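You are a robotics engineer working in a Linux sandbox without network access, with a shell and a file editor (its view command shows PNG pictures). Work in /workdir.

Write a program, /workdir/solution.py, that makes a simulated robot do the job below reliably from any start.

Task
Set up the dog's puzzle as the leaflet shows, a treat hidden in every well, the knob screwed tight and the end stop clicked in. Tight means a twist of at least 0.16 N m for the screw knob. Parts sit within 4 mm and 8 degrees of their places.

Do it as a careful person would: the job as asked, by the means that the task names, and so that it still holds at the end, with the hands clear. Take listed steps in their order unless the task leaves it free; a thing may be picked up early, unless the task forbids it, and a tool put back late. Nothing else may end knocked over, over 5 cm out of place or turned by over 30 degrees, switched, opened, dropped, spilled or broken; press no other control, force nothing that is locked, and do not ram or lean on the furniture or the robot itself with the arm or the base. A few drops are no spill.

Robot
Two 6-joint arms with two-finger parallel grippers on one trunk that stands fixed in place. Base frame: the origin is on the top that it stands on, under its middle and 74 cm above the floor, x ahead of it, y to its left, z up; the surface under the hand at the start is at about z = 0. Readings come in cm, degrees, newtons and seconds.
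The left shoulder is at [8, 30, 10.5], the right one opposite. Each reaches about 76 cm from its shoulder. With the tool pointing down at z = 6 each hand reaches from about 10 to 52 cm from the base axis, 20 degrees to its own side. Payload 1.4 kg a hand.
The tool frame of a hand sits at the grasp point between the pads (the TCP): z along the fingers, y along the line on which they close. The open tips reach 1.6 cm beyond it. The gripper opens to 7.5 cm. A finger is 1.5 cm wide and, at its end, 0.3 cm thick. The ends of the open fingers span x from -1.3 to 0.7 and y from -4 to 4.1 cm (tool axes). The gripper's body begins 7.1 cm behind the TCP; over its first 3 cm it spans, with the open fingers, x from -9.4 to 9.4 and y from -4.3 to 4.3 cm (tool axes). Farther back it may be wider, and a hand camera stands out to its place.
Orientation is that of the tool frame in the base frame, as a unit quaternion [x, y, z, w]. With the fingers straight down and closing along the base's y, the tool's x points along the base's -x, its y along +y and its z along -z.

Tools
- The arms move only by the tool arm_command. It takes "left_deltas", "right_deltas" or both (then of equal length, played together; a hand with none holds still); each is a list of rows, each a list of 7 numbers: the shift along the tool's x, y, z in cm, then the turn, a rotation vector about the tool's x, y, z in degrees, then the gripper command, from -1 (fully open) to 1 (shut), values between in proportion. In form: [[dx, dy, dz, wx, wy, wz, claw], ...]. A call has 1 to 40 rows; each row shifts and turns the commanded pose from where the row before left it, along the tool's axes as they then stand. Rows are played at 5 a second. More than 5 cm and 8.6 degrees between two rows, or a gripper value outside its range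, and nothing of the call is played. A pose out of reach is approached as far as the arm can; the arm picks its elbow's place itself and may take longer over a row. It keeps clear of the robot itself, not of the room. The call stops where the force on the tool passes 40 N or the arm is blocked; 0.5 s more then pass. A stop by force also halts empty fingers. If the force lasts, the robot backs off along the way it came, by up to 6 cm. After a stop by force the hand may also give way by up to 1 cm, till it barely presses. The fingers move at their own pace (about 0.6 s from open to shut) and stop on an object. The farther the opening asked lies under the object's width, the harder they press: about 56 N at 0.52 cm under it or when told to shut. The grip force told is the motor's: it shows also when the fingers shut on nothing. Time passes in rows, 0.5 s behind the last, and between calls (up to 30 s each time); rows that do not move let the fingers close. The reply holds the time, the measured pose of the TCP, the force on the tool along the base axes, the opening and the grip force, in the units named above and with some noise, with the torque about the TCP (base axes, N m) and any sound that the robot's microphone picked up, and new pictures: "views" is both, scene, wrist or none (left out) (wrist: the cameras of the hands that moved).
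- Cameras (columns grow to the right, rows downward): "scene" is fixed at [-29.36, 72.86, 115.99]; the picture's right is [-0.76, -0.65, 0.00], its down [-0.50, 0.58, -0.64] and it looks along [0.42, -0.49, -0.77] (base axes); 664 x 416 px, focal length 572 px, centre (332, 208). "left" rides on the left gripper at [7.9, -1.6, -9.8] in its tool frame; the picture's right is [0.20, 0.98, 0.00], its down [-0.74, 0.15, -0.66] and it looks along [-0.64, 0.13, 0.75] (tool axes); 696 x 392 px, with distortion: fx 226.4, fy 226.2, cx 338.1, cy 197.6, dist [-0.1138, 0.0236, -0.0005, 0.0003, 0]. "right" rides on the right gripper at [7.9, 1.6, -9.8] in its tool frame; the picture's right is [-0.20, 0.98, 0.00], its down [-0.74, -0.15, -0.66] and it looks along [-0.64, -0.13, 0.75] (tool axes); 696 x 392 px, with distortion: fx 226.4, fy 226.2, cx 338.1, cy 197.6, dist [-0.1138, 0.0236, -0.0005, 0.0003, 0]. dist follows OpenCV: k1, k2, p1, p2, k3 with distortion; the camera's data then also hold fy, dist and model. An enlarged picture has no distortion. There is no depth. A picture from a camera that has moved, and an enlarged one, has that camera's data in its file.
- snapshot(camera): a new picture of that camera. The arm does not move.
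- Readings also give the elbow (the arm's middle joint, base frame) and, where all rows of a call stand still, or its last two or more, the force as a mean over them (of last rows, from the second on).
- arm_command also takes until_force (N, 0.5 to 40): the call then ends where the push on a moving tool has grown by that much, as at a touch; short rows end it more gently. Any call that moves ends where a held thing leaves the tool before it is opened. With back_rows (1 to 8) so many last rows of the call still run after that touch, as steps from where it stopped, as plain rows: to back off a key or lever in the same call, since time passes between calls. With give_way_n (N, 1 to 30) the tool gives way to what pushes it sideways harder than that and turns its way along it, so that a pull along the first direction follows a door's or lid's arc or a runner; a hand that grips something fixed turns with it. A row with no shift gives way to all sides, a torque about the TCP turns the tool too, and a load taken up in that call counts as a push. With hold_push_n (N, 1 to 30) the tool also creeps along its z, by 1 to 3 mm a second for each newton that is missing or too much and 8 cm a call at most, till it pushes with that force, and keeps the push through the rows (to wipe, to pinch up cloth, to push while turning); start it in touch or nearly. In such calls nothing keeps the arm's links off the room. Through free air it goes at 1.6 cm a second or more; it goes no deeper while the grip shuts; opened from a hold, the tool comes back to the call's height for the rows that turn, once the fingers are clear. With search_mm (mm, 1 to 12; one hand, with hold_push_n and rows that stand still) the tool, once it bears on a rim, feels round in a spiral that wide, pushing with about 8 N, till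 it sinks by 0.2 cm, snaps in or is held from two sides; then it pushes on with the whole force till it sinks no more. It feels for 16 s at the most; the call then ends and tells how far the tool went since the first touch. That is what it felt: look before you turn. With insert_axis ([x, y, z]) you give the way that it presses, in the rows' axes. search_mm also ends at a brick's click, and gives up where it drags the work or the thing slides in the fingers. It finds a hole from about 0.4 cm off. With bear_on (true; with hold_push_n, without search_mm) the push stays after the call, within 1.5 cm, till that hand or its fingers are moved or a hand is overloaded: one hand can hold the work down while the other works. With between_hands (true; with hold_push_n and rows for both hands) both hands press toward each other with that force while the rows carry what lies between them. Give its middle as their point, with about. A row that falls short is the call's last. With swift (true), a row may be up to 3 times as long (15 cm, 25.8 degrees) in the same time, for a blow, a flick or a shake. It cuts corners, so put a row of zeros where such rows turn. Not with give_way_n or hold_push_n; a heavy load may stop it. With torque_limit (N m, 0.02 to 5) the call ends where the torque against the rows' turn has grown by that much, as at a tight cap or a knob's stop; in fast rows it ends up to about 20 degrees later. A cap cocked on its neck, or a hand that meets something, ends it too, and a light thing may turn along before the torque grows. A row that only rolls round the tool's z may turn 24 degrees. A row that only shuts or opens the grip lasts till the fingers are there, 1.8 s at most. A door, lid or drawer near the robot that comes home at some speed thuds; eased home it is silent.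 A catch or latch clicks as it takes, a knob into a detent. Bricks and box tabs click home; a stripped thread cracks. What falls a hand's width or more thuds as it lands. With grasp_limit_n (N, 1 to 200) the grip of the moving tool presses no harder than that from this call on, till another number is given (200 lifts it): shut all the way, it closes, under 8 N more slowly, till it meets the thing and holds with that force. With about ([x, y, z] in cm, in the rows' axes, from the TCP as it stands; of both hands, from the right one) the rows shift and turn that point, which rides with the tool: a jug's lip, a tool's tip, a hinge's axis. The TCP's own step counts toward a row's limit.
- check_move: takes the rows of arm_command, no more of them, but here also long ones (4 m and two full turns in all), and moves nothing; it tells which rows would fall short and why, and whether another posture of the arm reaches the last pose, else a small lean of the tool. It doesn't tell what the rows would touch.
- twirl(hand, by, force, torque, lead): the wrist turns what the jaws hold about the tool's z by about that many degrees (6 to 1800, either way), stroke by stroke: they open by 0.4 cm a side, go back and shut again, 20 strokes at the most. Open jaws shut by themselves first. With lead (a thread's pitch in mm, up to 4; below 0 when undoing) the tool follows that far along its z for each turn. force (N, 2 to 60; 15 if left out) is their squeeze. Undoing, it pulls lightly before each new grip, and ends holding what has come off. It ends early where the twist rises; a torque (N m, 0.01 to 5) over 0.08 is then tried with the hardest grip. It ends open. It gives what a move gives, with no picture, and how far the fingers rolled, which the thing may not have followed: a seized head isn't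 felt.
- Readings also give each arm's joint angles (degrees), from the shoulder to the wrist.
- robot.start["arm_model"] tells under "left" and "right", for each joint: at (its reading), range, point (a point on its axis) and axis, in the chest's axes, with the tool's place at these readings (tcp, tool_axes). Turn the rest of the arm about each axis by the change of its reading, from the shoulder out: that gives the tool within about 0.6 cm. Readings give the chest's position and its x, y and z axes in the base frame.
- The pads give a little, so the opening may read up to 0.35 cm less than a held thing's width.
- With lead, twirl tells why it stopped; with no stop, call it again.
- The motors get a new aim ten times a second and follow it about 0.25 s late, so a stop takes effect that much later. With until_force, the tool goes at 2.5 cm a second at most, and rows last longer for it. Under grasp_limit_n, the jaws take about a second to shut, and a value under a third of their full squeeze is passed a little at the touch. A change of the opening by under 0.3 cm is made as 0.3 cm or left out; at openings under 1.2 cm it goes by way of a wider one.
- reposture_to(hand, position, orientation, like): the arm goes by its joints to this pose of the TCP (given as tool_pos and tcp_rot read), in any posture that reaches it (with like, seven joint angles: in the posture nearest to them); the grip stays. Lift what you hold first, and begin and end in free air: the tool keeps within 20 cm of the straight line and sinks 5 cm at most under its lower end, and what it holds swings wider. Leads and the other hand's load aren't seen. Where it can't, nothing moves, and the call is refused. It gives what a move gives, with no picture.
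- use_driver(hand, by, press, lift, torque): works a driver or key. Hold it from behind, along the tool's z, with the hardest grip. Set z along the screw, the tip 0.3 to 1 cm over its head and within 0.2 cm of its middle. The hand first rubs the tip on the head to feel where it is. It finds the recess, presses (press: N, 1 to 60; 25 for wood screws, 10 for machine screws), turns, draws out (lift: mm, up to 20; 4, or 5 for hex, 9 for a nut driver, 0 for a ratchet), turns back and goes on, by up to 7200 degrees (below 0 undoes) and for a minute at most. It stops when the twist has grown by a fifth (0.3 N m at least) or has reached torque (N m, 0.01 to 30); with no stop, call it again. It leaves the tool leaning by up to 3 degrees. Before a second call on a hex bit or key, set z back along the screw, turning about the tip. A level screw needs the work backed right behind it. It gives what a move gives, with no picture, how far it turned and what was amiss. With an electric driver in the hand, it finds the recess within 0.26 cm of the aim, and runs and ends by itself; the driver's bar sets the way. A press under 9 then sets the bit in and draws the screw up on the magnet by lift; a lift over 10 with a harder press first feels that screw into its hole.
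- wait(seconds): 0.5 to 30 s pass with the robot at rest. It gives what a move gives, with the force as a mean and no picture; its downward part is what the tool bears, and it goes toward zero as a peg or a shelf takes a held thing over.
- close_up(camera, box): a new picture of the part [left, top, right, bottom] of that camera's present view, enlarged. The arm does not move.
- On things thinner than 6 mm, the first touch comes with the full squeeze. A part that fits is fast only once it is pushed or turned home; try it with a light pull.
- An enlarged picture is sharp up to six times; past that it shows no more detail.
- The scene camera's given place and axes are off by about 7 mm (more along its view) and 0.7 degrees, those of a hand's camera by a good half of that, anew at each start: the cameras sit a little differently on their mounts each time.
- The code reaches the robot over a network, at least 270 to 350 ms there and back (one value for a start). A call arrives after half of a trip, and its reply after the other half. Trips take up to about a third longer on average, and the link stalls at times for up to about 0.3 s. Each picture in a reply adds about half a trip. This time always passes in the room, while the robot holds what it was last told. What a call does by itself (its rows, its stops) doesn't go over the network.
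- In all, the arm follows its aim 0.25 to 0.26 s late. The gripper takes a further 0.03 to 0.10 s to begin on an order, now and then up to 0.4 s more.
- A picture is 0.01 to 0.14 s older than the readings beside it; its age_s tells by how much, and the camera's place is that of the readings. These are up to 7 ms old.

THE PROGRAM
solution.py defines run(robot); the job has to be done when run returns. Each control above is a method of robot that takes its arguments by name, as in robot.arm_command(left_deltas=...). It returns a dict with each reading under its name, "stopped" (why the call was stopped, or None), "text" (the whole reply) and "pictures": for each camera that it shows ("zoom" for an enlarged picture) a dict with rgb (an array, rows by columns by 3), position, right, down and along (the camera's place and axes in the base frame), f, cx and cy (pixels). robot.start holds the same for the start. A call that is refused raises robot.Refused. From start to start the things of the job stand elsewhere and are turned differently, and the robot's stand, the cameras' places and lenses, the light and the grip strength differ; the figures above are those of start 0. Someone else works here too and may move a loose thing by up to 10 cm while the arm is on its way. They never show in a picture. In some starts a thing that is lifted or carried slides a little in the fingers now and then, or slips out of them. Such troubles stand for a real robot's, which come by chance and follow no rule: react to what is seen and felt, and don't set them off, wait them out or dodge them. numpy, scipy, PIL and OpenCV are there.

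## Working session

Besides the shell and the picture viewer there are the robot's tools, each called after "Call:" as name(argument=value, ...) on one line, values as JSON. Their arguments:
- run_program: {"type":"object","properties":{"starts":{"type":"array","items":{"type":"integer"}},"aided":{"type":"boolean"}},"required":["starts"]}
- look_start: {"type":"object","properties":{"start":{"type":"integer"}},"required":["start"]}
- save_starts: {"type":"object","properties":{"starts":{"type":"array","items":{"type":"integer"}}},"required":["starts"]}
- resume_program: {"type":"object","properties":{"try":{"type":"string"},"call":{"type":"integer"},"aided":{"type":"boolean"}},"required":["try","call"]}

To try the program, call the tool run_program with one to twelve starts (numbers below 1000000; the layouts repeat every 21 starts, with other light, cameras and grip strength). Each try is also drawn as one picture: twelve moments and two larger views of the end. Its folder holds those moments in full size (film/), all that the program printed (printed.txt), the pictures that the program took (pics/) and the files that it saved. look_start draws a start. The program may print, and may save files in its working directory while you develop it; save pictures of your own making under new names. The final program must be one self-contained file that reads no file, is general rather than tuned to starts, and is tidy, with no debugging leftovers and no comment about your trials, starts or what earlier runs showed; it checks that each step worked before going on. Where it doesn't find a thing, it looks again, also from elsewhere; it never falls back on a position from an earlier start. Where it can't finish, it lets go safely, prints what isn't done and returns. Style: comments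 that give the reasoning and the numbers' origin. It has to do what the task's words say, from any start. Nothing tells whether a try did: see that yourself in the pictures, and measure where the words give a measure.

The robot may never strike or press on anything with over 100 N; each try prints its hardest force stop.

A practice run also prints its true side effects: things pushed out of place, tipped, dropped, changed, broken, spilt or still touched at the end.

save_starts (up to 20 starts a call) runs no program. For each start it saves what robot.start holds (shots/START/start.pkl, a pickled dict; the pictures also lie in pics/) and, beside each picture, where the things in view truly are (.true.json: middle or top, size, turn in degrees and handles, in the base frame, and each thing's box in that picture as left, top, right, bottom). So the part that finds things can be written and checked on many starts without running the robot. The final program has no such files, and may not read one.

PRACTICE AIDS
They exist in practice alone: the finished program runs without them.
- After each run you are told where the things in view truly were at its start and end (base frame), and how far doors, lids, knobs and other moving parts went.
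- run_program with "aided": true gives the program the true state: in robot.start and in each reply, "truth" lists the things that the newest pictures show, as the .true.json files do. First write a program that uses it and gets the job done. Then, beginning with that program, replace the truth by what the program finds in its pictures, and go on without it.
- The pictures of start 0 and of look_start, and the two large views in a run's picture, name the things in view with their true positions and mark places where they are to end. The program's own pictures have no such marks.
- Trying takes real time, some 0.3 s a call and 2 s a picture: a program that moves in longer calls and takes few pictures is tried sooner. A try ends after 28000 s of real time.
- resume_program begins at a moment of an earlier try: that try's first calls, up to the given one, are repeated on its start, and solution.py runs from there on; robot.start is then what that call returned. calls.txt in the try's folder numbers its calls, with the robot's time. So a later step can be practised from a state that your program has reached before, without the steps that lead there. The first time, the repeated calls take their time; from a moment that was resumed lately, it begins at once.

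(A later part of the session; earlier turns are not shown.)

```bash
cd /workdir && cat src/e_world.py
```

```text
# ---------------------------------------------------------------------------
# What is where: the board, the loose parts, and what the hands must keep clear of.
# ---------------------------------------------------------------------------

@dataclass(eq=False)
class Thing:
    """A part that was seen: where, how well its shape matched, and from how far."""

    part: Part
    pose: np.ndarray
    quality: float = 1.0
    distance: float = 0.0

    @property
    def middle(self):
        return apply(self.pose, [0, 0, self.part.height / 2])

    @property
    def fallen(self):
        return lean_of(self.pose) > 15

    @property
    def footing(self):
        """The level frame under it, at the height of what it lies on."""
        return pose(rz(yaw_of(self.pose)), [*self.pose[:2, 3], apply(self.pose, self.part.corners)[:, 2].min()])

    def pieces(self, T=np.eye(4)):
        return [apply(T @ self.pose, piece) for piece in self.part.pieces]


def board_features():
    edges = circle_edges(0.78, TOP, STOP_HOLE, 'dark', 20) + circle_edges(0.54, TOP, PEG_HOLE, 'dark', 16)
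    for well in DISC_WELLS + SLIDE_WELLS:
        edges += circle_edges(WELL_RADIUS, TOP, well, 'dark')
    for colour, well in RING_WELLS.items():
        edges += circle_edges(2.94, TOP + 0.02, well, colour)
    for s in (-1, 1):
        edges += line_edges((-19, 10 * s, TOP), (19, 10 * s, TOP), (0, s, 0), 'wood')
        edges += line_edges((19 * s, -10, TOP), (19 * s, 10, TOP), (s, 0, 0), 'wood')
    return edges


class Grid:
    """Square cells over the table; the first index goes with x."""

    LOW, HIGH = np.array([-20.0, -90.0]), np.array([80.0, 90.0])

    def __init__(self, cell):
        self.cell = cell
        self.shape = tuple(np.round((self.HIGH - self.LOW) / cell).astype(int))
        x, y = np.meshgrid(*(low + cell * np.arange(n) for low, n in zip(self.LOW, self.shape)), indexing='ij')
        self.points = np.stack([x, y, 0 * x], -1)

    def index(self, P):
        k = np.clip(np.round((P[..., :2] - self.LOW) / self.cell).astype(int), 0, np.array(self.shape) - 1)
        return k[..., 0], k[..., 1]

    def paint(self, image, corners, value):
        corners = np.round(8 * (corners[:, 1::-1] - self.LOW[::-1]) / self.cell).astype(np.int32)
        cv2.fillConvexPoly(image, cv2.convexHull(corners), float(value), shift=3)

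    def stacked(self, pieces):
        """The height of the highest piece over each cell."""
        image = np.zeros(self.shape, np.float32)
        for piece in sorted(pieces, key=lambda piece: piece[:, 2].max()):
            self.paint(image, piece, piece[:, 2].max())
        return image

    def disc(self, radius):
        k = np.arange(-round(radius / self.cell), round(radius / self.cell) + 1)
        return (np.hypot(*np.meshgrid(k, k)) <= k[-1] + 0.3).astype(np.uint8)

    def opened(self, mask, radius):
        return cv2.morphologyEx(mask.astype(np.uint8), cv2.MORPH_OPEN, self.disc(radius))


COARSE, FINE = Grid(0.5), Grid(0.25)


class Heights:
    """How high things stand over the table, with their outlines widened by each margin.
    Doubtful things are kept clear of where there is a choice, so the narrowest map leaves them out."""

    def __init__(self, sure, likely):
        self.widened = [cv2.dilate(sure, FINE.disc(0.25))]
        self.widened += [cv2.dilate(likely, FINE.disc(margin)) for margin in (0.6, 1.2, 2.0)]

    def room(self, points, level):
        return (points[:, 2] - self.widened[level][FINE.index(points)]).min()


class World:
    FEATURES = board_features()

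    def __init__(self):
        self.calibration = Calibration()
        self.loose = []    # things in the base frame
        self.placed = []   # things in the board's frame
        self.mistaken = []  # things that a close look didn't bear out
        # For each cell of the table: was it ever seen bare, and what covers it in the best view?
        self.bare = np.zeros(COARSE.shape, bool)
        self.cover = {name: np.zeros(COARSE.shape, bool) for name in ('wood', 'white', 'red')}
        self.seen_from = np.full(COARSE.shape, np.inf)

    @property
    def board(self):
        return self.calibration.board

    def board_edges(self, view, T, held=None):
        """The board's edges that show: on its far sides, and behind nothing."""
        edges = self.FEATURES
        near_side = ((inv(T)[:3, 3] - edges.point) * edges.out).sum(1) > -0.5
        edges = edges[~((edges.colour == 'wood') & near_side)]
        pieces = [apply(T, piece) for piece in FITTINGS] + view.blocked
        pieces += [piece for thing in self.placed if thing.part is not TREAT for piece in thing.pieces(T)]
        pieces += held.pieces(inv(view.mount)) if held else []
        return edges[~covered(apply(T, edges.point), pieces, 0.01)]

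    def search_board(self, view, doubt):
        """Look for a wooden rectangle amid table, then tell its ends apart by the wells. `doubt` is
        how far off (cm) the view's own pose may put it."""
        points = COARSE.points[::2, ::2] + [0, 0, TOP]
        uv = view.project(points)
        evidence = (view.read(view.maps['wood'], uv) - view.read(view.maps['table'], uv)) * view.sees(points)
        x, y = np.meshgrid(np.arange(-25.0, 26), np.arange(-25.0, 26), indexing='ij')
        best = (-np.inf,)
        for yaw in range(0, 180, 4):
            outside = (np.abs(np.stack([x, y], -1) @ rz(yaw)[:2, :2]) - [19, 10]).max(-1)
            kernel = np.where(outside < 0, 1.0, -1.5 * ((outside > 1) & (outside < 4)))
            score = cv2.filter2D(evidence, -1, kernel, borderType=cv2.BORDER_CONSTANT)
            score[(np.abs(points[..., :2] - [30, 0]) > [22, 45]).any(-1)] = -np.inf
            best = max(best, (score.max(), yaw, *points.reshape(-1, 3)[score.argmax(), :2]))
        prior = spread(doubt, doubt, 0.3 * doubt, doubt, doubt, 4)
        fits = []
        for yaw in (best[1], best[1] - 180):
            T = inv(view.pose) @ pose(rz(yaw), [*best[2:], 0])
            edges_of = partial(self.board_edges, view, held=view.arm and view.arm.held)
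            fits.append(fit_pose(view, edges_of, T, prior, coarse_pose(view, edges_of, T, prior)))
        worse, fit = sorted(fits, key=lambda f: f.count)
        if fit.count < 70 or fit.share < 0.4 or fit.count < 1.3 * worse.count:
            return False
        middle = view.at_height(view.pixels(apply(fit.T, [0, 0, TOP])), TOP)
        self.calibration.reset_board(*middle[:2], yaw_of(view.pose @ fit.T), doubt)
        return True

    def see_board(self, view):
        """Fit the board in a hand's picture and learn from it. True if it was seen, False if it
        isn't where it should be, None if too little of it would show."""
        arm, calibration = view.arm, self.calibration
        predict = partial(calibration.board_seen, arm, view.q, view.sense)
        edges_of = partial(self.board_edges, view, held=arm.held)
        T, H = predict()
        prior = 2 * H @ calibration.P @ H.T + spread(0.1, 0.1, 0.02, 0.05, 0.05, 0.2)
        fit = fit_pose(view, edges_of, T, prior, reaches=(5, 3, 2))
        if fit.expected < 70:
            return None
        if fit.share < 0.75:
            prior += spread(0.5, 0.5, 0, 0, 0, 1)
            fit = fit_pose(view, edges_of, T, prior, coarse_pose(view, edges_of, T, prior))
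        if fit.share < 0.6 or fit.count < 45:
            return False
        if calibration.surprise(predict, fit) > 40:
            calibration.P[:3, :3] += spread(3, 3, 5)   # it has been moved
        calibration.update(predict, fit)
        arm.locate(view)
        return True

    def sunk(self, view, points):
        """Which points the camera would have to look through the board's wood to see."""
        points, eye = (apply(inv(self.board), p) for p in (points, view.pose[:3, 3]))
        ray = points[:, None] + unit(eye - points)[:, None] * np.arange(0.2, 4, 0.1)[:, None]
        solid = (ray[..., 2] < TOP) & (norm(ray[..., None, :2] - WELLS).min(-1) > WELL_RADIUS - 0.08)
        for piece in FITTINGS:
            solid |= ((ray > piece.min(0) - 0.05) & (ray < piece.max(0) + 0.05)).all(-1)
        return solid.any(1)

    def shortfall(self, T, gap):
        """How much higher than the pose T the hand must stay, for the fingers to keep 0.25 cm to the
        side of the wells' rims and of the channel's walls."""
        points = apply(inv(self.board) @ T, finger_edges(round(gap, 1)))
        floor = np.where(norm(points[:, None, :2] - WELLS).min(1) < WELL_RADIUS - 0.25, WELL_FLOOR, TOP)
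        for piece in FITTINGS:
            over = ((points > piece.min(0) - 0.25) & (points < piece.max(0) + 0.25))[:, :2].all(1)
            floor = np.maximum(floor, over * piece[:, 2].max())
        return max((floor - points[:, 2]).max(), 0)

    def on_board(self, point):
        return (np.abs(apply(inv(self.board), point)[:2]) < [19, 10]).all()

    def note_table(self, view):
        distance = norm(COARSE.points - view.pose[:3, 3])
        uv = view.project(COARSE.points)
        seen = view.sees(COARSE.points) & (distance < 3.2 * view.pose[2, 3])
        # Specks of the table's colour also turn up in the leaflet's print.
        table = (seen & (view.read(view.maps['table'], uv) > 0.6)).astype(np.uint8)
        _, labels, sizes, _ = cv2.connectedComponentsWithStats(table, connectivity=4)
        self.bare |= (table > 0) & (sizes[labels, 4] * COARSE.cell ** 2 > 30)
        better = seen & (distance / view.pose[2, 3] < self.seen_from)
        self.seen_from[better] = distance[better] / view.pose[2, 3]
        for name, mask in self.cover.items():
            mask[better] = view.read(view.maps[name], uv)[better] > 0.5

    def tall(self):
        """The leaflet, the kibble box and whatever else stands at the back: wide stretches where
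        the table has never been seen and that reach to its far edge."""
        mask = (~self.bare & (COARSE.points[..., 0] > 38)).astype(np.uint8)
        COARSE.paint(mask, apply(self.board, SLAB * 1.1), 0)
        for thing in self.loose:
            if thing.quality > 0.75 and thing.part in (TREAT, DISC):
                COARSE.paint(mask, ring(thing.part.radius + 3, 0, thing.middle), 0)
        labels = cv2.connectedComponents(COARSE.opened(mask, 3.5))[1]
        core = np.isin(labels, labels[-1]) & (labels > 0)
        # Opening has rounded off the corners.
        return (cv2.dilate(core.astype(np.uint8), COARSE.disc(1.5)) & mask) > 0

    def sightings(self, view, parts):
        """Every blob of the picture that has the colour and the shape of one of these parts."""
        found = []
        for colour in {part.colour for part in parts}:
            mask = ((view.maps[colour] > 0.45) & view.free).astype(np.uint8)
            # Where two other colours meet, their mix makes thin lines of this one.
            mask = cv2.morphologyEx(mask, cv2.MORPH_OPEN, np.ones((3, 3), np.uint8))
            count, labels, boxes, centres = cv2.connectedComponentsWithStats(mask)
            for k in range(1, count):
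                corners = np.array([boxes[k, :2], boxes[k, :2] + boxes[k, 2:4]])
                if boxes[k, 4] < 20:
                    continue
                window = window_round(view, corners, 6 + 0.5 * boxes[k, 2:4].max())
                blob, band = grown(view, labels[window] == k, window)
                matches = [self.match(view, part, blob, band, window, centres[k])
                           for part in parts if part.colour == colour]
                best = max(matches, key=lambda thing: thing.quality if thing else 0)
                if best and best.quality > 0.55:
                    found.append(best)
        return found

    def floors(self, part, point):
        """What a part may lie on near a point: each floor's colour and the foot's height."""
        floors = [('table', 0.0)] + ([part.perch] if part.perch else [])
        return floors + [('wood', TOP)] * bool(self.on_board(point))

    def perches(self, part):
        """The middles of the things off the board that have the colour of a part's perch."""
        if not part.perch:
            return []
        ahead = COARSE.points[..., 0] > 0
        mask = (self.cover[part.perch[0]] & ~self.bare & ~self.tall() & ahead).astype(np.uint8)
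        COARSE.paint(mask, apply(self.board, SLAB * 1.15), 0)
        _, _, boxes, centres = cv2.connectedComponentsWithStats(COARSE.opened(mask, 0.5))
        return [COARSE.LOW + COARSE.cell * centres[k, ::-1] for k in 1 + np.argsort(-boxes[1:, 4])[:3]]

    def match(self, view, part, blob, band, window, centre):
        """The pose in which a part covers a blob best, or None if the size is all wrong."""
        distance = norm(view.at_height(centre, 1) - view.pose[:3, 3])
        best = None
        for tilt in (0, *part.tumbles):
            # With so many more poses to choose from, a fallen part has to match better.
            rest, liking = part.resting(rx(tilt)), 0.92 if tilt else 1
            if tilt and (distance > 45 or (best and best.quality > 0.82)):
                break
            for colour, floor in self.floors(part, view.at_height(centre, TOP + 0.3)):
                P = shift(z=floor) @ rest
                P = shift(*view.at_height(centre, floor + 1)[:2] - apply(P, [0, 0, part.height / 2])[:2]) @ P
                drawn = sketch(view, part, inv(view.pose) @ P, window).sum()
                if not (0.3 * drawn < blob.sum() < 2 * drawn and -15 < P[0, 3] < 72 and abs(P[1, 3]) < 85):
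                    continue
                # The floor's colour should surround it; a perch is narrow, so less of that will do.
                share = view.maps[colour][window][band].sum() / (band.sum() + 1)
                support = 0.7 + 0.3 * min(share / (0.4 if floor else 0.7), 1)
                middle = shift(*apply(P, [0, 0, part.height / 2]))
                period = 360 if tilt else part.period
                for yaw in np.linspace(0, period, int(period / 12) or 1, endpoint=False):
                    Q, quality = match_blob(view, part, blob, window, middle @ pose(rz(yaw)) @ inv(middle) @ P)
                    if not best or quality * liking * support > best.quality:
                        best = Thing(part, Q, quality * liking * support, distance / view.zoom)
        return best

    def notice(self, view, parts):
        """Bring the list of loose things up to date with a picture."""
        self.note_table(view)
        found = self.sightings(view, parts)
        for old in [thing for thing in self.loose if thing.part in parts]:
            sight = view.pose[:3, 3] - old.middle
            again = [new for new in found if new.part.colour == old.part.colour
                     and norm(np.cross(new.middle - old.middle, unit(sight))) < 1.5 + 0.3 * old.part.radius]
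            for new in again[:1]:
                if new.quality + 0.003 * (old.distance - new.distance) > old.quality - 0.1:
                    self.loose.remove(old)
                else:
                    found.remove(new)
            # From steeply above nothing hides it: if its colour isn't there, it has gone.
            if not again and unit(sight)[2] > 0.65 and norm(sight) < 60:
                colour = filled(view, old.part, old.pose)
                if colour is not None and colour < 0.15:
                    self.loose.remove(old)
        tall = self.tall()
        home = [thing.middle for thing in self.placed]
        for new in found:
            local = apply(inv(self.board), new.middle)
            # An empty well is about as dark as the knob, and so are the robot's own plates.
            through = apply(inv(self.board), view.at_height(view.project(new.middle), TOP))
            in_well = new.part in (TREAT, KNOB) and norm(through[:2] - WELLS).min() < WELL_RADIUS
            on_robot = any((np.abs(new.middle[:2] - middle) < half).all() for middle, half in PLATES)
            known = any(norm(local - middle) < 1.5 for middle in home)
            doubted = new.quality < 0.8 and any(old.part is new.part and norm(old.middle - new.middle) < 2
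                                                for old in self.mistaken)
            if not (in_well or on_robot or known or doubted or tall[COARSE.index(new.middle)]):
                self.loose.append(new)

    def likeliest(self, part):
        """The things that may be this part, best first. Pictures on the leaflet match badly
        unless seen from afar, so near sightings count for more."""
        tall = self.tall()
        things = [t for t in self.loose if t.part is part and not tall[COARSE.index(t.middle)]]
        return sorted(things, key=lambda thing: 0.002 * thing.distance - thing.quality)

    def heights(self, without=None):
        """The height map of all but the arms and the thing `without`."""
        tall, hidden = self.tall(), ~self.bare
        # The leaflet leans back by over 20 degrees; the red box stands straight.
        heights = np.minimum(np.cumsum(tall, 0) * COARSE.cell * 2.6 + 1, 40) * tall
        heights[tall & (cv2.dilate(COARSE.opened(self.cover['red'] & hidden, 1), COARSE.disc(3)) > 0)] = 40
        for name, width, height in (('white', 1.5, TRAY_RIM), ('wood', 1.0, RACK_TOP)):
            mask = hidden & self.cover[name]
            if name == 'white':
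                mask = cv2.morphologyEx(mask.astype(np.uint8), cv2.MORPH_CLOSE, COARSE.disc(1.5)) & hidden
            heights = np.maximum(heights, height * COARSE.opened(mask, width))
        heights = cv2.resize(heights.astype(np.float32), FINE.shape[::-1], interpolation=cv2.INTER_NEAREST)
        if without:
            under = np.zeros_like(heights)
            FINE.paint(under, ring(without.part.radius + 1, 0, without.middle), 1)
            heights[under > 0] = np.minimum(heights[under > 0], max(without.footing[2, 3], 0))
        pieces = [apply(self.board, piece) for piece in [SLAB, *FITTINGS]] + MAST
        pieces += [piece for thing in self.placed for piece in thing.pieces(self.board)]
        loose = [thing for thing in self.loose if thing is not without and thing.quality > 0.62]
        # A corner of the tray can match the end stop by up to 0.78.
        sure = [piece for thing in loose if thing.part is TREAT or thing.quality > 0.8 for piece in thing.pieces()]
        likely = [piece for thing in loose for piece in thing.pieces()]
        return Heights(*(np.maximum(heights, FINE.stacked(pieces + more)) for more in (sure, likely)))
```

```bash
cd /workdir && cat src/f_plan.py
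```

```text
# ---------------------------------------------------------------------------
# Planning: which hand takes a part and how, and the way there.
# ---------------------------------------------------------------------------

# Grasps differ in yaw and in lean about the closing line, which leaves the pads upright.
# 18 degrees divide both the knob's flats and a half turn; leaning out adds 12 cm of reach.
YAWS = np.arange(0, 360, 18)
LEANS = (0, 12, 22, 30, -15, -30)
SLACK = 1.8   # the fingers open this much wider than what they take


def grasp_pose(part, yaw, lean):
    """The tool's pose in a part's frame: the pads' middle on its axis, the tips at their height."""
    T = upright((0, 0, 0), yaw, lean)
    pad = apply(T, PADS)
    lowest = apply(T, [[FINGER[0][1], 0, TIP], [FINGER_FRONT, 0, TIP]])[:, 2].min()
    return shift(-pad[0], -pad[1], part.tips - lowest) @ T


def rise_over(thing, T):
    """How far over the grasp T the hand waits, with the tips well above the thing."""
    return apply(thing.pose, thing.part.corners)[:, 2].max() - apply(T, [0, 0, TIP])[2] + 1.8


def folded(costs, part):
    """The costs of placing a part by each grasp, turned whichever way it looks the same."""
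    steps = int(part.period // YAWS[1]) or 1
    return np.min([np.roll(costs, k, -1) for k in range(0, len(YAWS), steps)], 0)


@dataclass
class Plan:
    cost: float
    arm: Arm = None
    grasp: np.ndarray = None    # the tool in the part's frame
    width: float = 0            # between the pads
    halfway: np.ndarray = None  # where the part is set down for a new grasp, if it has to be


class Planner:
    # The cost of a stance by the widest margin of the height map that it keeps.
    CROWDING = (6.0, 2.0, 0.4, 0.0)

    def __init__(self, world, arms):
        self.world, self.arms = world, arms
        self.active = arms[0]   # the other one is folded away
        self.shunned = []       # tool poses near which something has gone wrong

    def other(self, arm):
        return self.arms[arm is self.arms[0]]

    def off_the_arms(self, arm, q, gap):
        """The hand's room toward the robot itself. The robot's guard goes by the readings, and halts
        the hand 4 to 5.3 cm from the axes of its column and upper arm. A folded arm takes up 9 cm."""
        (foot, shoulder, elbow, *_), _, T = arm.link.chain(q)
        points = apply(T, np.vstack(arm.outline(gap)))
        own = min(off_line(points, foot * [1, 1, 0], shoulder), off_line(points, shoulder, elbow))
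        return min(own - 4, norm(points[:, :2] - self.other(arm).link.base[:2]).min() - 9)

    def cost(self, arm, T, gap, heights, rise, spare=3, force=0):
        """How awkward a tool pose is; infinite if it or the pose `rise` above it can't be had with
        `spare` degrees left in each joint, or if the robot's guard wouldn't let it press down with
        that force. What is clear of a height map stays so on the way up."""
        q = arm.solve(T, spare)
        high = None if q is None else arm.solve(shift(z=rise) @ T, spare)
        if high is None:
            return np.inf
        postures = np.array([q, high] + ([arm.bearing_down(q, force)] if force else []))
        margin = np.min([postures - arm.link.low, arm.link.high - postures])
        room = min(self.off_the_arms(arm, posture, gap) for posture in postures)
        if room < 0.28 * spare or margin < 1:
            return np.inf
        tips, body, links = arm.skin(q, gap)
        short = 0
        if tips[:, 2].min() < TOP and self.world.on_board(T[:3, 3]):
            # The height map is too coarse for the wells. A treat must get 0.7 cm below the rim.
            short = self.world.shortfall(T, gap)
            tips[:, 2] = np.maximum(tips[:, 2], LIP_TOP)
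        bulk = np.vstack([body, links])
        levels = [k for k in range(4) if heights.room(tips, k) > -0.05 and heights.room(bulk, min(k + 1, 3)) > 0.8]
        if not levels or short > 0.9:
            return np.inf
        steps = [to_step(inv(S) @ T) for S in self.shunned]
        troubles = sum(norm(step[:3]) < 7 and norm(step[3:]) < 25 for step in steps)
        return (self.CROWDING[levels[-1]] + (5 / margin) ** 2 + (q[4] / 30) ** 2 + (q[5] / 90) ** 2
                + 6 * max(1.7 - room, 0) ** 2 + 3 * short + 3 * troubles)

    def costs(self, part, P, heights, rise=None, wanted=True, force=0):
        """The cost of each arm, lean and yaw for taking up a part at the pose P or, with a `rise`
        to come down from, for putting it there."""
        costs = np.full((2, len(LEANS), len(YAWS)), np.inf)
        gap = part.width + (part.let_go if rise else SLACK)
        rise = rise or part.height - part.tips + 1.8
        for a, l, y in np.argwhere(np.broadcast_to(wanted & (YAWS % (part.flats or 1) == 0), costs.shape)):
            T = P @ grasp_pose(part, YAWS[y], LEANS[l])
            costs[a, l, y] = self.cost(self.arms[a], T, gap, heights, rise, force=force) + (LEANS[l] / 25) ** 2
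        return costs

    def stations(self, goal):
        """The poses that a held part has to take on the board, and how far it hovers above them."""
        poses = [shift(z=max(-goal.press, 0)) @ goal.entry]
        if goal.part is KNOB:
            poses += [goal.pose @ pose(rz(-KNOB.flats))]   # the wrist needs room for a stroke
        return [self.world.board @ P for P in poses], goal.hover - poses[0][2, 3]

    def goal_costs(self, goal):
        heights, part, costs = self.world.heights(), goal.part, 0
        poses, rise = self.stations(goal)
        for P in poses:
            costs = np.maximum(costs, self.costs(part, P, heights, rise, costs < np.inf, goal.force))
        if part is KNOB:
            costs[:, 1:] = np.inf   # it is screwed about the tool's own axis
        return folded(costs, part)

    def pick_costs(self, thing, loyalty=0.5):
        """The costs of taking a thing up; `loyalty` is added for leaving the arm's present posture."""
        part = thing.part
        costs = self.costs(part, thing.pose, self.world.heights(thing), wanted=not thing.fallen)
        for a, l, y in np.argwhere(costs < np.inf):
            T = thing.pose @ grasp_pose(part, YAWS[y], LEANS[l])
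            costs[a, l, y] += loyalty * min(norm(to_step(inv(self.arms[a].tool()) @ T)[3:]) / 20, 1)
        return costs

    def choose(self, part, costs, halfway=None, extra=0.0):
        a, l, y = np.unravel_index(costs.argmin(), costs.shape)
        return Plan(costs.min() + extra, self.arms[a], grasp_pose(part, YAWS[y], LEANS[l]), part.width, halfway)

    def free_spots(self, thing, arms):
        """Bare places on the table, the handiest for these arms first."""
        heights = self.world.heights(thing).widened[1][::2, ::2]
        free = ((heights < 0.3) & self.world.bare).astype(np.uint8)
        room = cv2.distanceTransform(free, cv2.DIST_L2, 5) * COARSE.cell - thing.part.radius
        points = COARSE.points
        reaches = [norm(points[..., :2] - arm.link.base[:2]) for arm in arms]
        rank = sum(((reach - 30) / 10) ** 4 for reach in reaches) - np.minimum(room, 4)
        rank[(room < 0.7) | (points[..., 0] < 5) | (np.abs(points[..., 1]) > 55)] = np.inf
        while rank.min() < 40:
            spot = points.reshape(-1, 3)[rank.argmin()]
            rank[norm(points - spot) < 5] = np.inf
            yield spot

    def plan(self, thing, placing, loyalty):
        """The best grasp for a thing, given the costs of placing it. If no grasp serves well at both
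        ends, it is set down on the way, to be taken afresh by either hand."""
        part, picking = thing.part, self.pick_costs(thing, loyalty)
        if picking.min() == np.inf:
            return self.rescue(thing)
        best = self.choose(part, picking + placing)
        if best.cost < picking.min() + placing.min() + 8 or placing.min() == np.inf:
            return best
        arms = [self.arms[costs.min((1, 2)).argmin()] for costs in (picking, placing)]
        heights = self.world.heights(thing)
        wanted = ((picking < np.inf) | (placing < np.inf)).any(-1, keepdims=True)
        allowed = np.where(YAWS % (part.flats or 1) == 0, 0, np.inf)
        for count, spot in enumerate(self.free_spots(thing, arms)):
            # Each yaw in the room is rated once, as the part's round twin would be.
            there = self.costs(replace(part, flats=0), shift(*spot), heights, wanted=wanted)
            for k, yaw in enumerate(YAWS):
                by_grasp = np.roll(there, -k, -1) + allowed
                plan = self.choose(part, picking + by_grasp, pose(rz(yaw), spot), (by_grasp + placing).min() + 3)
                best = min(best, plan, key=lambda p: p.cost)
            if count >= (2 if best.cost < 25 else 8):
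                break
        return best

    def resting_place(self, arm, thing, grasp, gap, R, spots):
        """The cost and the pose for setting a thing down on one of these spots, tilted by R."""
        heights, rest = self.world.heights(thing), thing.part.resting(R)
        poses = [pose(rz(yaw), spot) @ rest for spot in spots for yaw in YAWS]
        return min(((self.cost(arm, shift(z=0.4) @ P @ grasp, gap, heights, 2.1, 2), P) for P in poses),
                   key=lambda choice: choice[0], default=(np.inf, None))

    def rescue(self, thing):
        """A plan for a thing that has fallen over or can't be had by a usual grasp. It is taken
        across its x axis, and turned up about that as far as the hand can lean: from 50 degrees
        one way to 40 the other. One that is still lying then is rescued again."""
        part, heights, best = thing.part, self.world.heights(thing), Plan(np.inf)
        now = lean_of(thing.pose)
        tilts = [(tilt, 3 * tilt / (part.rights + 1)) for tilt in np.linspace(0, part.rights, 3) if tilt <= now]
        tilts += [(tilt, 30) for tilt in part.tumbles if tilt < now - 20]
        for arm, (height, width) in itertools.product(self.arms, part.holds):
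            spots, tips = list(itertools.islice(self.free_spots(thing, [arm]), 3)), hand_skin(width + 0.4, 0)[0]
            # The tips go down nearly to the floor, or stay above the tray's rim.
            for side, lean, clear in itertools.product((90, 270), range(-35, 50, 7), (0.25, 0.6)):
                T = upright(apply(thing.pose, [0, 0, height]), yaw_of(thing.pose) + side, lean) @ shift(*-PADS)
                T = shift(z=max(thing.footing[2, 3] + clear - apply(T, tips)[:, 2].min(), 0)) @ T
                cost = self.cost(arm, T, width + SLACK, heights, rise_over(thing, T))
                cost += (lean / 35) ** 2 + width / 2 + clear
                descent = np.vstack([apply(shift(z=z) @ T, tips) for z in (-0.1, 0.5, 1, 2)])
                if cost >= best.cost or any(inside(descent, piece).any() for piece in thing.pieces()):
                    continue
                grasp = inv(thing.pose) @ T
                for tilt, more in tilts:
                    if cost + more < best.cost and lean_of(pose(rx(tilt)) @ grasp) > 120:
                        placing, P = self.resting_place(arm, thing, grasp, width + 1, rx(tilt), spots)
                        best = min(best, Plan(cost + more + placing, arm, grasp, width, P), key=lambda p: p.cost)
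        return best

    def best_turn(self, arm, goal):
        """The handiest turn of the held part among those that look the same, and its cost.
        A grasp never comes out quite as planned, so it is granted a little more than a plan."""
        heights, gap, (poses, rise) = self.world.heights(), arm.gap + goal.part.let_go, self.stations(goal)
        turns = [pose(rz(yaw)) for yaw in np.arange(0, 360, goal.part.period or 9)]
        tools = [[shift(z=0.5) @ P @ turn @ inv(arm.held.pose) for P in poses] for turn in turns]
        costs = [max(self.cost(arm, T, gap, heights, rise - 0.5, 1.2, goal.force) for T in these) for these in tools]
        return turns[int(np.argmin(costs))], min(costs)

    def pusher(self, part, start, end):
        """The arm for pushing a slide by its knob from one place along the channel to another, and
        the pose of its shut fingers in the slide's frame. Their flat side pushes best, then their
        straight front edge; their slanting back would press the slide down."""
        heights, best = self.world.heights(), (np.inf, None, None)
        for yaw, lean in itertools.product(YAWS, LEANS):
            T = shift(z=0.15) @ grasp_pose(part, yaw, lean)
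            blade = apply(T, hand_skin(0, 0)[0])
            blade = blade[blade[:, 2] < part.height - 0.2]
            leading = blade[blade[:, 0] < blade[:, 0].min() + 0.6].mean(0)
            T = shift(part.width / 2 - blade[:, 0].min(), -leading[1]) @ T
            awkward = min(abs(wrap(yaw - 90, 180)) / 20, 2) ** 2 + 5 * (abs(yaw - 180) < 60) + (lean / 20) ** 2
            for arm in self.arms:
                cost = 0
                for x in np.linspace(start, end, 6):
                    if cost + awkward < best[0]:
                        cost = max(cost, self.cost(arm, self.world.board @ shift(x, CHANNEL_Y, TOP) @ T, 0, heights, 3))
                best = min(best, (cost + awkward + (arm is not self.active), arm, T), key=lambda choice: choice[0])
        return best[1:]

    def viewpoint(self, spot):
        """The arm and posture for a look at a spot from above."""
        heights, best = self.world.heights(), (np.inf, None, None)
        for arm, short, lean, roll in itertools.product(self.arms, (2, 7, 12, -5), (0, 20), (0, -60, 60)):
            yaw = bearing(spot - arm.link.base[:2]) + roll
            T = upright([*spot - short * rz(yaw)[:2, 0], 12], yaw, lean)
            cost = self.cost(arm, T, arm.gap, heights, 1) + abs(short - 2) / 2 + (arm is not self.active)
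            best = min(best, (cost, arm, arm.solve(T)), key=lambda choice: choice[0])
        return best[1:]

    @staticmethod
    def load(arm, q):
        return apply(arm.tool(q) @ arm.held.pose, arm.held.part.corners[::3]) if arm.held else np.zeros((0, 3))

    def points(self, arm, q):
        """The hand with its load, and the links behind it."""
        tips, body, links = arm.skin(q, arm.gap)
        return np.vstack([tips, body, self.load(arm, q)]), links

    def raised(self, arm, q, height):
        """Postures from q straight up, till all of the hand is at that height. Where the arm is
        stretched too far for that, it swings up about its shoulder."""
        postures, T = [q], arm.tool(q)
        rise = height - self.points(arm, q)[0][:, 2].min()
        for z in between(np.zeros(1), np.array([rise]), 2.0) if rise > 0.1 else ():
            q = arm.solve(shift(z=z[0]) @ T, 1)
            if q is None:
                now = arm.tool(postures[-1])[:3, 3]
                swing = np.degrees((T[2, 3] + z[0] - now[2]) / norm((now - arm.link.base)[:2]))
                q = postures[-1] - swing * np.eye(6)[1]
            postures.append(q)
        return postures

    def tucked(self, arm, azimuth, lean=0):
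        """The hand drawn in and high up, where it can swing over everything on the table."""
        return arm.link.joints(upright(arm.link.base * [1, 1, 0] + rz(azimuth) @ [24, 0, 15], azimuth, lean))

    def route(self, arm, goal, without=None):
        """Postures that lead up, across and down to the posture `goal`; None if there is no way."""
        heights = self.world.heights(without)

        def clear(q, level):
            hand, links = self.points(arm, q)
            # A load, which the robot's guard doesn't know of, keeps off the 5 cm thick columns too.
            return (heights.room(np.vstack([hand, links]), level) > 0.3 * level
                    and self.off_the_arms(arm, q, arm.gap) > 0.5 * level - 0.3
                    and all(norm(self.load(arm, q)[:, :2] - one.link.base[:2]).min(initial=9) > 5.8 for one in self.arms))

        first, last = self.tucked(arm, arm.q[0]), self.tucked(arm, goal[0])
        detours = ([], [self.tucked(arm, (arm.q[0] + goal[0]) / 2)], [first], [last], [first, last])
        # Every loose part is lower than 4.7 cm, so a hand at 5.8 also clears one that was moved.
        for level, vias, height in itertools.product((3, 2, 1), detours, (5.8, 9.2, 12.5)):
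            up, down = self.raised(arm, arm.q, height), self.raised(arm, goal, height)
            corners = [up[-1], *vias, down[-1]]
            across = [q for a, b in zip(corners, corners[1:]) for q in between(a, b, 5)]
            if all(clear(q, level) for q in across):
                # The arm trails its command, so it pauses at the corners.
                return up[1:] + up[1:][-1:] + across + (down[::-1] if len(down) > 1 else [])
        return None
```

```bash
cd /workdir && sed -n 1,300p src/g_job.py
```

```text
# ---------------------------------------------------------------------------
# The job: look round, then fetch, fit and check each part in the leaflet's order.
# ---------------------------------------------------------------------------

class Setback(Exception):
    """A step went wrong in a way that a fresh look and another try may put right."""


def likeliest_offset(misses, weights):
    """Where to try for a hole next, given the offsets at which the part has caught. A hole lies
    about 0.1 cm from where it is seen and takes a part from 0.13 cm off; the arm hits a spot to
    about 0.08 cm. `weights` tell how much each axis matters."""
    spots = block(np.linspace(-0.4, 0.4, 21), np.linspace(-0.4, 0.4, 21), [0])[:, :2]
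    belief = (1 + (norm(spots) / 0.15) ** 2) ** -2.5
    for miss in misses:
        belief *= 1 - 0.9 * np.exp(-(norm((spots - miss) * weights) / 0.13) ** 4)
    return spots[np.argmax(np.exp(-(norm(spots[:, None] - spots) / 0.13) ** 2) @ belief)]


class Job:
    def __init__(self, robot):
        self.robot = robot
        self.world = World()
        self.arms = [Arm(robot, name, self.world.calibration) for name in ('left', 'right')]
        self.planner = Planner(self.world, self.arms)
        self.done = {}     # each finished goal's thing
        self.hint = None   # where the part at hand was last known to be
        self.caught = []   # parts that the board holds, so that they must not be lifted
        self.target = np.eye(4)   # the tool's pose at the end of the last travel

    # Moving

    def follow(self, arm, postures, **options):
        if postures is None:
            raise Setback('there is no way for the arm')
        stopped = arm.follow(postures, **options)
        if arm.held:
            self.hint = self.held_pose(arm)[:2, 3]
        if stopped:
            raise Setback(stopped)

    def go(self, arm, q, **options):
        """Travel to a posture, with the other arm out of the way."""
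        self.park(self.planner.other(arm))
        self.planner.active = arm
        if q is None:
            raise Setback("the arm doesn't reach that far")
        self.target = arm.tool(q)
        self.follow(arm, self.planner.route(arm, q), **options)

    def park(self, arm):
        q = self.planner.tucked(arm, -90 * arm.link.sign)
        if np.abs(arm.q - q).max() > 5:
            self.follow(arm, self.planner.route(arm, q))

    def align(self, arm, T, within):
        """Go straight to a tool pose, and correct what the joints' friction leaves."""
        for _ in range(4):
            self.follow(arm, arm.line(T))
            if norm((arm.tool() - T)[:2, 3]) < within:
                break

    def rise(self, arm, height):
        """Go straight up till all of the hand and its load are at this height."""
        self.follow(arm, self.planner.raised(arm, arm.q, height)[1:], rest=2)

    # Looking round

    def wanted(self):
        return list({goal.part for goal in GOALS if goal not in self.done})

    def sweep(self, arm, turn):
        """Pictures all round the arm's foot and farther out, with the hand drawn in and high."""
        views = []
        stances = [(azimuth, 26, 15, 25) for azimuth in (0, 45, 90)]
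        stances += [(azimuth, 20, 11, -8) for azimuth in (100, 45, -5, -50)] + [(-45, 26, 15, 25)]
        for azimuth, reach, height, lean in stances:
            azimuth = -arm.link.sign * (azimuth + turn)
            T = upright(arm.link.base * [1, 1, 0] + rz(azimuth) @ [reach, 0, height], azimuth, lean)
            self.follow(arm, between(arm.q, arm.link.joints(T), 6), rest=2, views='wrist')
            views.append(arm.view(arm.reply['pictures'][arm.name]))
        self.follow(arm, between(arm.q, self.planner.tucked(arm, -90 * arm.link.sign), 6))
        return views

    def look_round(self):
        world = self.world
        for turn in (0, 15):
            views = [view for arm in self.arms for view in self.sweep(arm, turn)]
            views.sort(key=lambda view: -(view.maps['wood'][:250] * view.free[:250]).sum())
            if any(world.search_board(view, 2.0) for view in views):
                break
        else:
            raise Setback("the board isn't to be seen")
        views.sort(key=lambda view: -view.sees(apply(world.board, world.FEATURES.point)).sum())
        for view in views:
            world.see_board(view.arm.locate(view))
        for view in views:
            world.notice(view.arm.locate(view), self.wanted())

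    def calibrate(self, arm):
        """Look at the board from the postures at which the arm's errors are least known."""
        world, calibration = self.world, self.world.calibration
        heights, features, postures = world.heights(), apply(world.board, world.FEATURES.point[::4]), []
        for x, y, roll, lean in itertools.product(range(-30, 31, 6), (-6, 4), (-70, 0, 70), (0, 20)):
            spot = apply(world.board, [x, y, 12.5])
            T = upright(spot, bearing(spot - arm.link.base) + roll, lean)
            if self.planner.cost(arm, T, arm.gap, heights, 1) < 4:
                seen = apply(inv(T @ arm.mount), features)
                if (arm.lens.shows(arm.lens.pixels(seen)) & ~covered(seen, arm.lens.blocked)).mean() > 0.35:
                    postures.append(arm.solve(T))

        def doubt(q):
            H = calibration.board_seen(arm, q, arm.sense)[1]
            return np.linalg.slogdet(H @ calibration.P @ H.T + spread(0.03, 0.03, 0.03, 0.1, 0.1, 0.1))[1]

        for _ in range(min(4, len(postures))):
            self.look_from(arm, postures.pop(int(np.argmax([doubt(q) for q in postures]))))

    def look(self, arm):
        """A picture from where the hand is, for the board's place and the loose parts'."""
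        view = arm.view()
        if self.world.see_board(view) is False and self.world.search_board(view, 0.5):
            self.world.see_board(view)
        if not arm.held:
            self.world.notice(view, self.wanted())
        return view

    def look_from(self, arm, q):
        """Look from a posture, if there is one and a way to it."""
        if q is None or self.planner.route(arm, q) is None:
            return False
        self.go(arm, q, rest=2)
        self.look(arm)
        return True

    def begin(self):
        for arm in self.arms:
            arm.lens.blocked = arm.view(self.robot.start['pictures'][arm.name]).blocked
            arm.find_fingers(arm.view(self.robot.start['pictures'][arm.name]))
        self.look_round()
        for arm in self.arms:
            self.calibrate(arm)

    def search(self, part):
        """The things that are surely this part. Until there is one, a hand looks from close by:
        where the part last was, where something like it or its perch showed, then everywhere."""
        world, visited = self.world, []
        while True:
            things = world.likeliest(part)
            sure = [thing for thing in things if thing.quality > (0.6 if thing.distance < 30 else 0.72)]
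            if sure:
                return sure
            spots = ([] if self.hint is None else [self.hint]) + [thing.middle[:2] for thing in things]
            spots += world.perches(part)
            raster = block(range(4, 50, 14), range(-56, 57, 16), [0])[:, :2]
            spots += sorted(raster, key=lambda spot: norm(spot - (spots + [[30, 0]])[0]))
            spot = next((spot for spot in spots if all(norm(spot - old) > 4 for old in visited)), None)
            if spot is None:
                raise Setback("it isn't to be seen")
            visited.append(spot)
            self.look_from(*self.planner.viewpoint(spot))

    # Fetching

    def examine(self, arm, thing):
        """Measure a loose thing from just above it."""
        world, part = self.world, thing.part
        self.look(arm)
        near = [other for other in world.likeliest(part) if norm(other.middle - thing.middle) < 1 + part.radius]
        if not near:
            raise Setback("it isn't where it was")
        thing = near[0]
        view = arm.close_up(apply(thing.pose, part.corners))
        rest = inv(thing.footing) @ thing.pose
        A, tilt = adjoint(inv(rest)), 4 if thing.fallen else 0.2
        prior = A @ spread(0.3, 0.3, 0.5, tilt, 0.2, 10 if part.period or thing.fallen else 0.1) @ A.T
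        # A rough sighting may have a slide's sides or the knob's flats the wrong way round.
        turns = (0, 90) if part in SLIDES.values() else (0, 12, 24) if part is KNOB else (0,)
        fits = [measure(view, part, thing.pose @ pose(rz(turn)), prior) for turn in turns]

        def over_floor(fit):
            foot = (view.pose @ fit.T @ inv(rest))[:3, 3]
            return min((foot[2] - z for _, z in world.floors(part, foot)), key=abs)

        # Such a fit makes up for the wrong size by a wrong distance, which takes it off its floor.
        fit = max(fits, key=lambda fit: fit.count * fit.share * np.exp(-(over_floor(fit) / 0.8) ** 2))
        if fit.share < 0.6 or fit.count < 20:
            world.loose.remove(thing)
            world.mistaken.append(thing)
            raise Setback("it isn't what it seemed")
        # The floor that it lies on fixes its height better than its size in the picture does.
        P, above = view.pose @ fit.T, over_floor(fit)
        level = pose(rz(yaw_of(thing.pose if thing.fallen else P)), (P @ inv(rest))[:3, 3])
        prior = A @ spread(1, 1, 0.08 if abs(above) < 0.35 or level[2, 3] < 0 else 0.5, tilt, 0.01, 10) @ A.T
        thing.pose = blend(view, fit, shift(z=-above) @ level @ rest, prior)[0]
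        thing.quality, thing.distance = 1.0, 0.0
        return thing

    def fetch(self, goal):
        """Take up the part for a goal. Returns the plan by which it was taken."""
        part, planner = goal.part, self.planner
        things, placing = self.search(part), planner.goal_costs(goal)
        thing = things[0]
        if part is TREAT:
            thing = min(things, key=lambda thing: min((planner.pick_costs(thing) + placing).min(), 50)
                        - 10 * thing.quality)
        for looks in range(5):
            self.hint = thing.middle[:2]
            # Each look shifts the costs a little, which mustn't send the arms to and fro.
            plan = planner.plan(thing, placing, 0.5 + 2 * looks)
            if plan.cost == np.inf:
                thing.quality, thing.distance = 0.55, 99   # worth another look
                raise Setback('no hand can take it to its place')
            arm, T = plan.arm, thing.pose @ plan.grasp
            above = shift(z=rise_over(thing, T)) @ T
            step = to_step(inv(arm.tool()) @ above)
            if looks and norm(step[:3]) < 1.5 and norm(step[3:]) < 15:
                break
            arm.claw = arm.claw_for(plan.width + SLACK)
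            # A first sighting is rough, so the hand stays a little higher if it can.
            higher = None if looks else arm.solve(shift(z=0.8) @ above)
            self.target = T
            self.go(arm, arm.solve(above, 1) if higher is None else higher, rest=2)
            thing = self.examine(arm, thing)
        else:
            raise Setback("it won't stay put")
        self.grasp(thing, plan)
        self.follow(arm, arm.line(above, 1.0))
        return plan

    def grasp(self, thing, plan):
        arm, part, T = plan.arm, thing.part, thing.pose @ plan.grasp
        if arm.gap < plan.width + SLACK - 0.4:
            arm.grip(plan.width + SLACK)
        self.align(arm, shift(z=rise_over(thing, T) - 1.2) @ T, 0.12)
        for _ in range(3):
            self.follow(arm, arm.line(T, 0.7))
            if arm.tool()[2, 3] < T[2, 3] + 0.25:
                break
        arm.grip(0, part.squeeze)
        if thing in self.world.loose:
            self.world.loose.remove(thing)
        if abs(arm.gap - plan.width) > 0.45:
            raise Setback("it isn't between the fingers")
        # The pads have turned it to their flats and drawn it to their middle.
        H = inv(arm.tool()) @ thing.pose
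        if part.flats:
            H = H @ pose(rz(yaw_of(inv(H) @ inv(plan.grasp))))
        arm.held = Thing(part, shift(y=-H[1, 3]) @ H)

    # Holding

    def held_pose(self, arm):
        return arm.tool() @ arm.held.pose

    def tool_for(self, arm, P, foot):
        """The tool's pose that puts the held part over the pose P with its foot at this height."""
        return shift(z=foot - P[2, 3]) @ P @ inv(arm.held.pose)

    def check_hold(self, arm, place):
        """Measure how the part lies in the fingers, and the board round its place, in one close-up."""
        part, now = arm.held.part, self.held_pose(arm)
        around = apply(self.world.board @ place, ring(max(part.radius, 3.5), 0))
        view = arm.close_up(np.vstack([apply(now, part.corners), around]))
        self.world.see_board(view)
        tool = view.pose @ inv(view.mount)
        now = tool @ arm.held.pose
        # Between the pads it can only slide along them and swing about the closing line.
        A = adjoint(inv(arm.held.pose) @ shift(*PADS))
        twist = spread(0, 0, 0, 0, 0, 2 if part.period else 0.1)
        firm = A @ spread(0.1, 0.04, 0.08, 0.3, 0.5, 0.3) @ A.T + twist
        slipped = A @ spread(0.4, 0.05, 0.4, 0.5, 7, 0.5) @ A.T + twist
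        fit = measure(view, part, now, slipped, arm.gap)
        if fit.share < 0.5 or fit.count < 15:
            raise Setback("it doesn't show in the fingers")
        likely, surprise = blend(view, fit, now, firm)
        arm.held.pose = inv(tool) @ (likely if surprise < 16 else blend(view, fit, now, slipped)[0])
        return view

    def release(self, arm):
        """Let go and draw the fingers clear; the thing as it was left."""
        # The push is taken off first, or the hand would drop as the fingers open.
        arm.follow([arm.q], free=False)
        thing = Thing(arm.held.part, self.held_pose(arm))
        arm.grip(arm.gap + thing.part.let_go)
        arm.held = None
        self.rise(arm, max(thing.pose[2, 3] + thing.part.height + 1.5, 6))
        return thing

    def set_down(self, arm, P):
        self.go(arm, arm.solve(self.tool_for(arm, P, P[2, 3] + 1.5), 1), rest=2)
        try:
            self.check_hold(arm, inv(self.world.board) @ P)
        except Setback:
            if arm.gap < 1:   # otherwise it is still there, only hard to make out
                raise
        self.align(arm, self.tool_for(arm, P, P[2, 3] + 0.8), 0.3)
        self.sink(arm, P, P[2, 3] - 0.2)
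```

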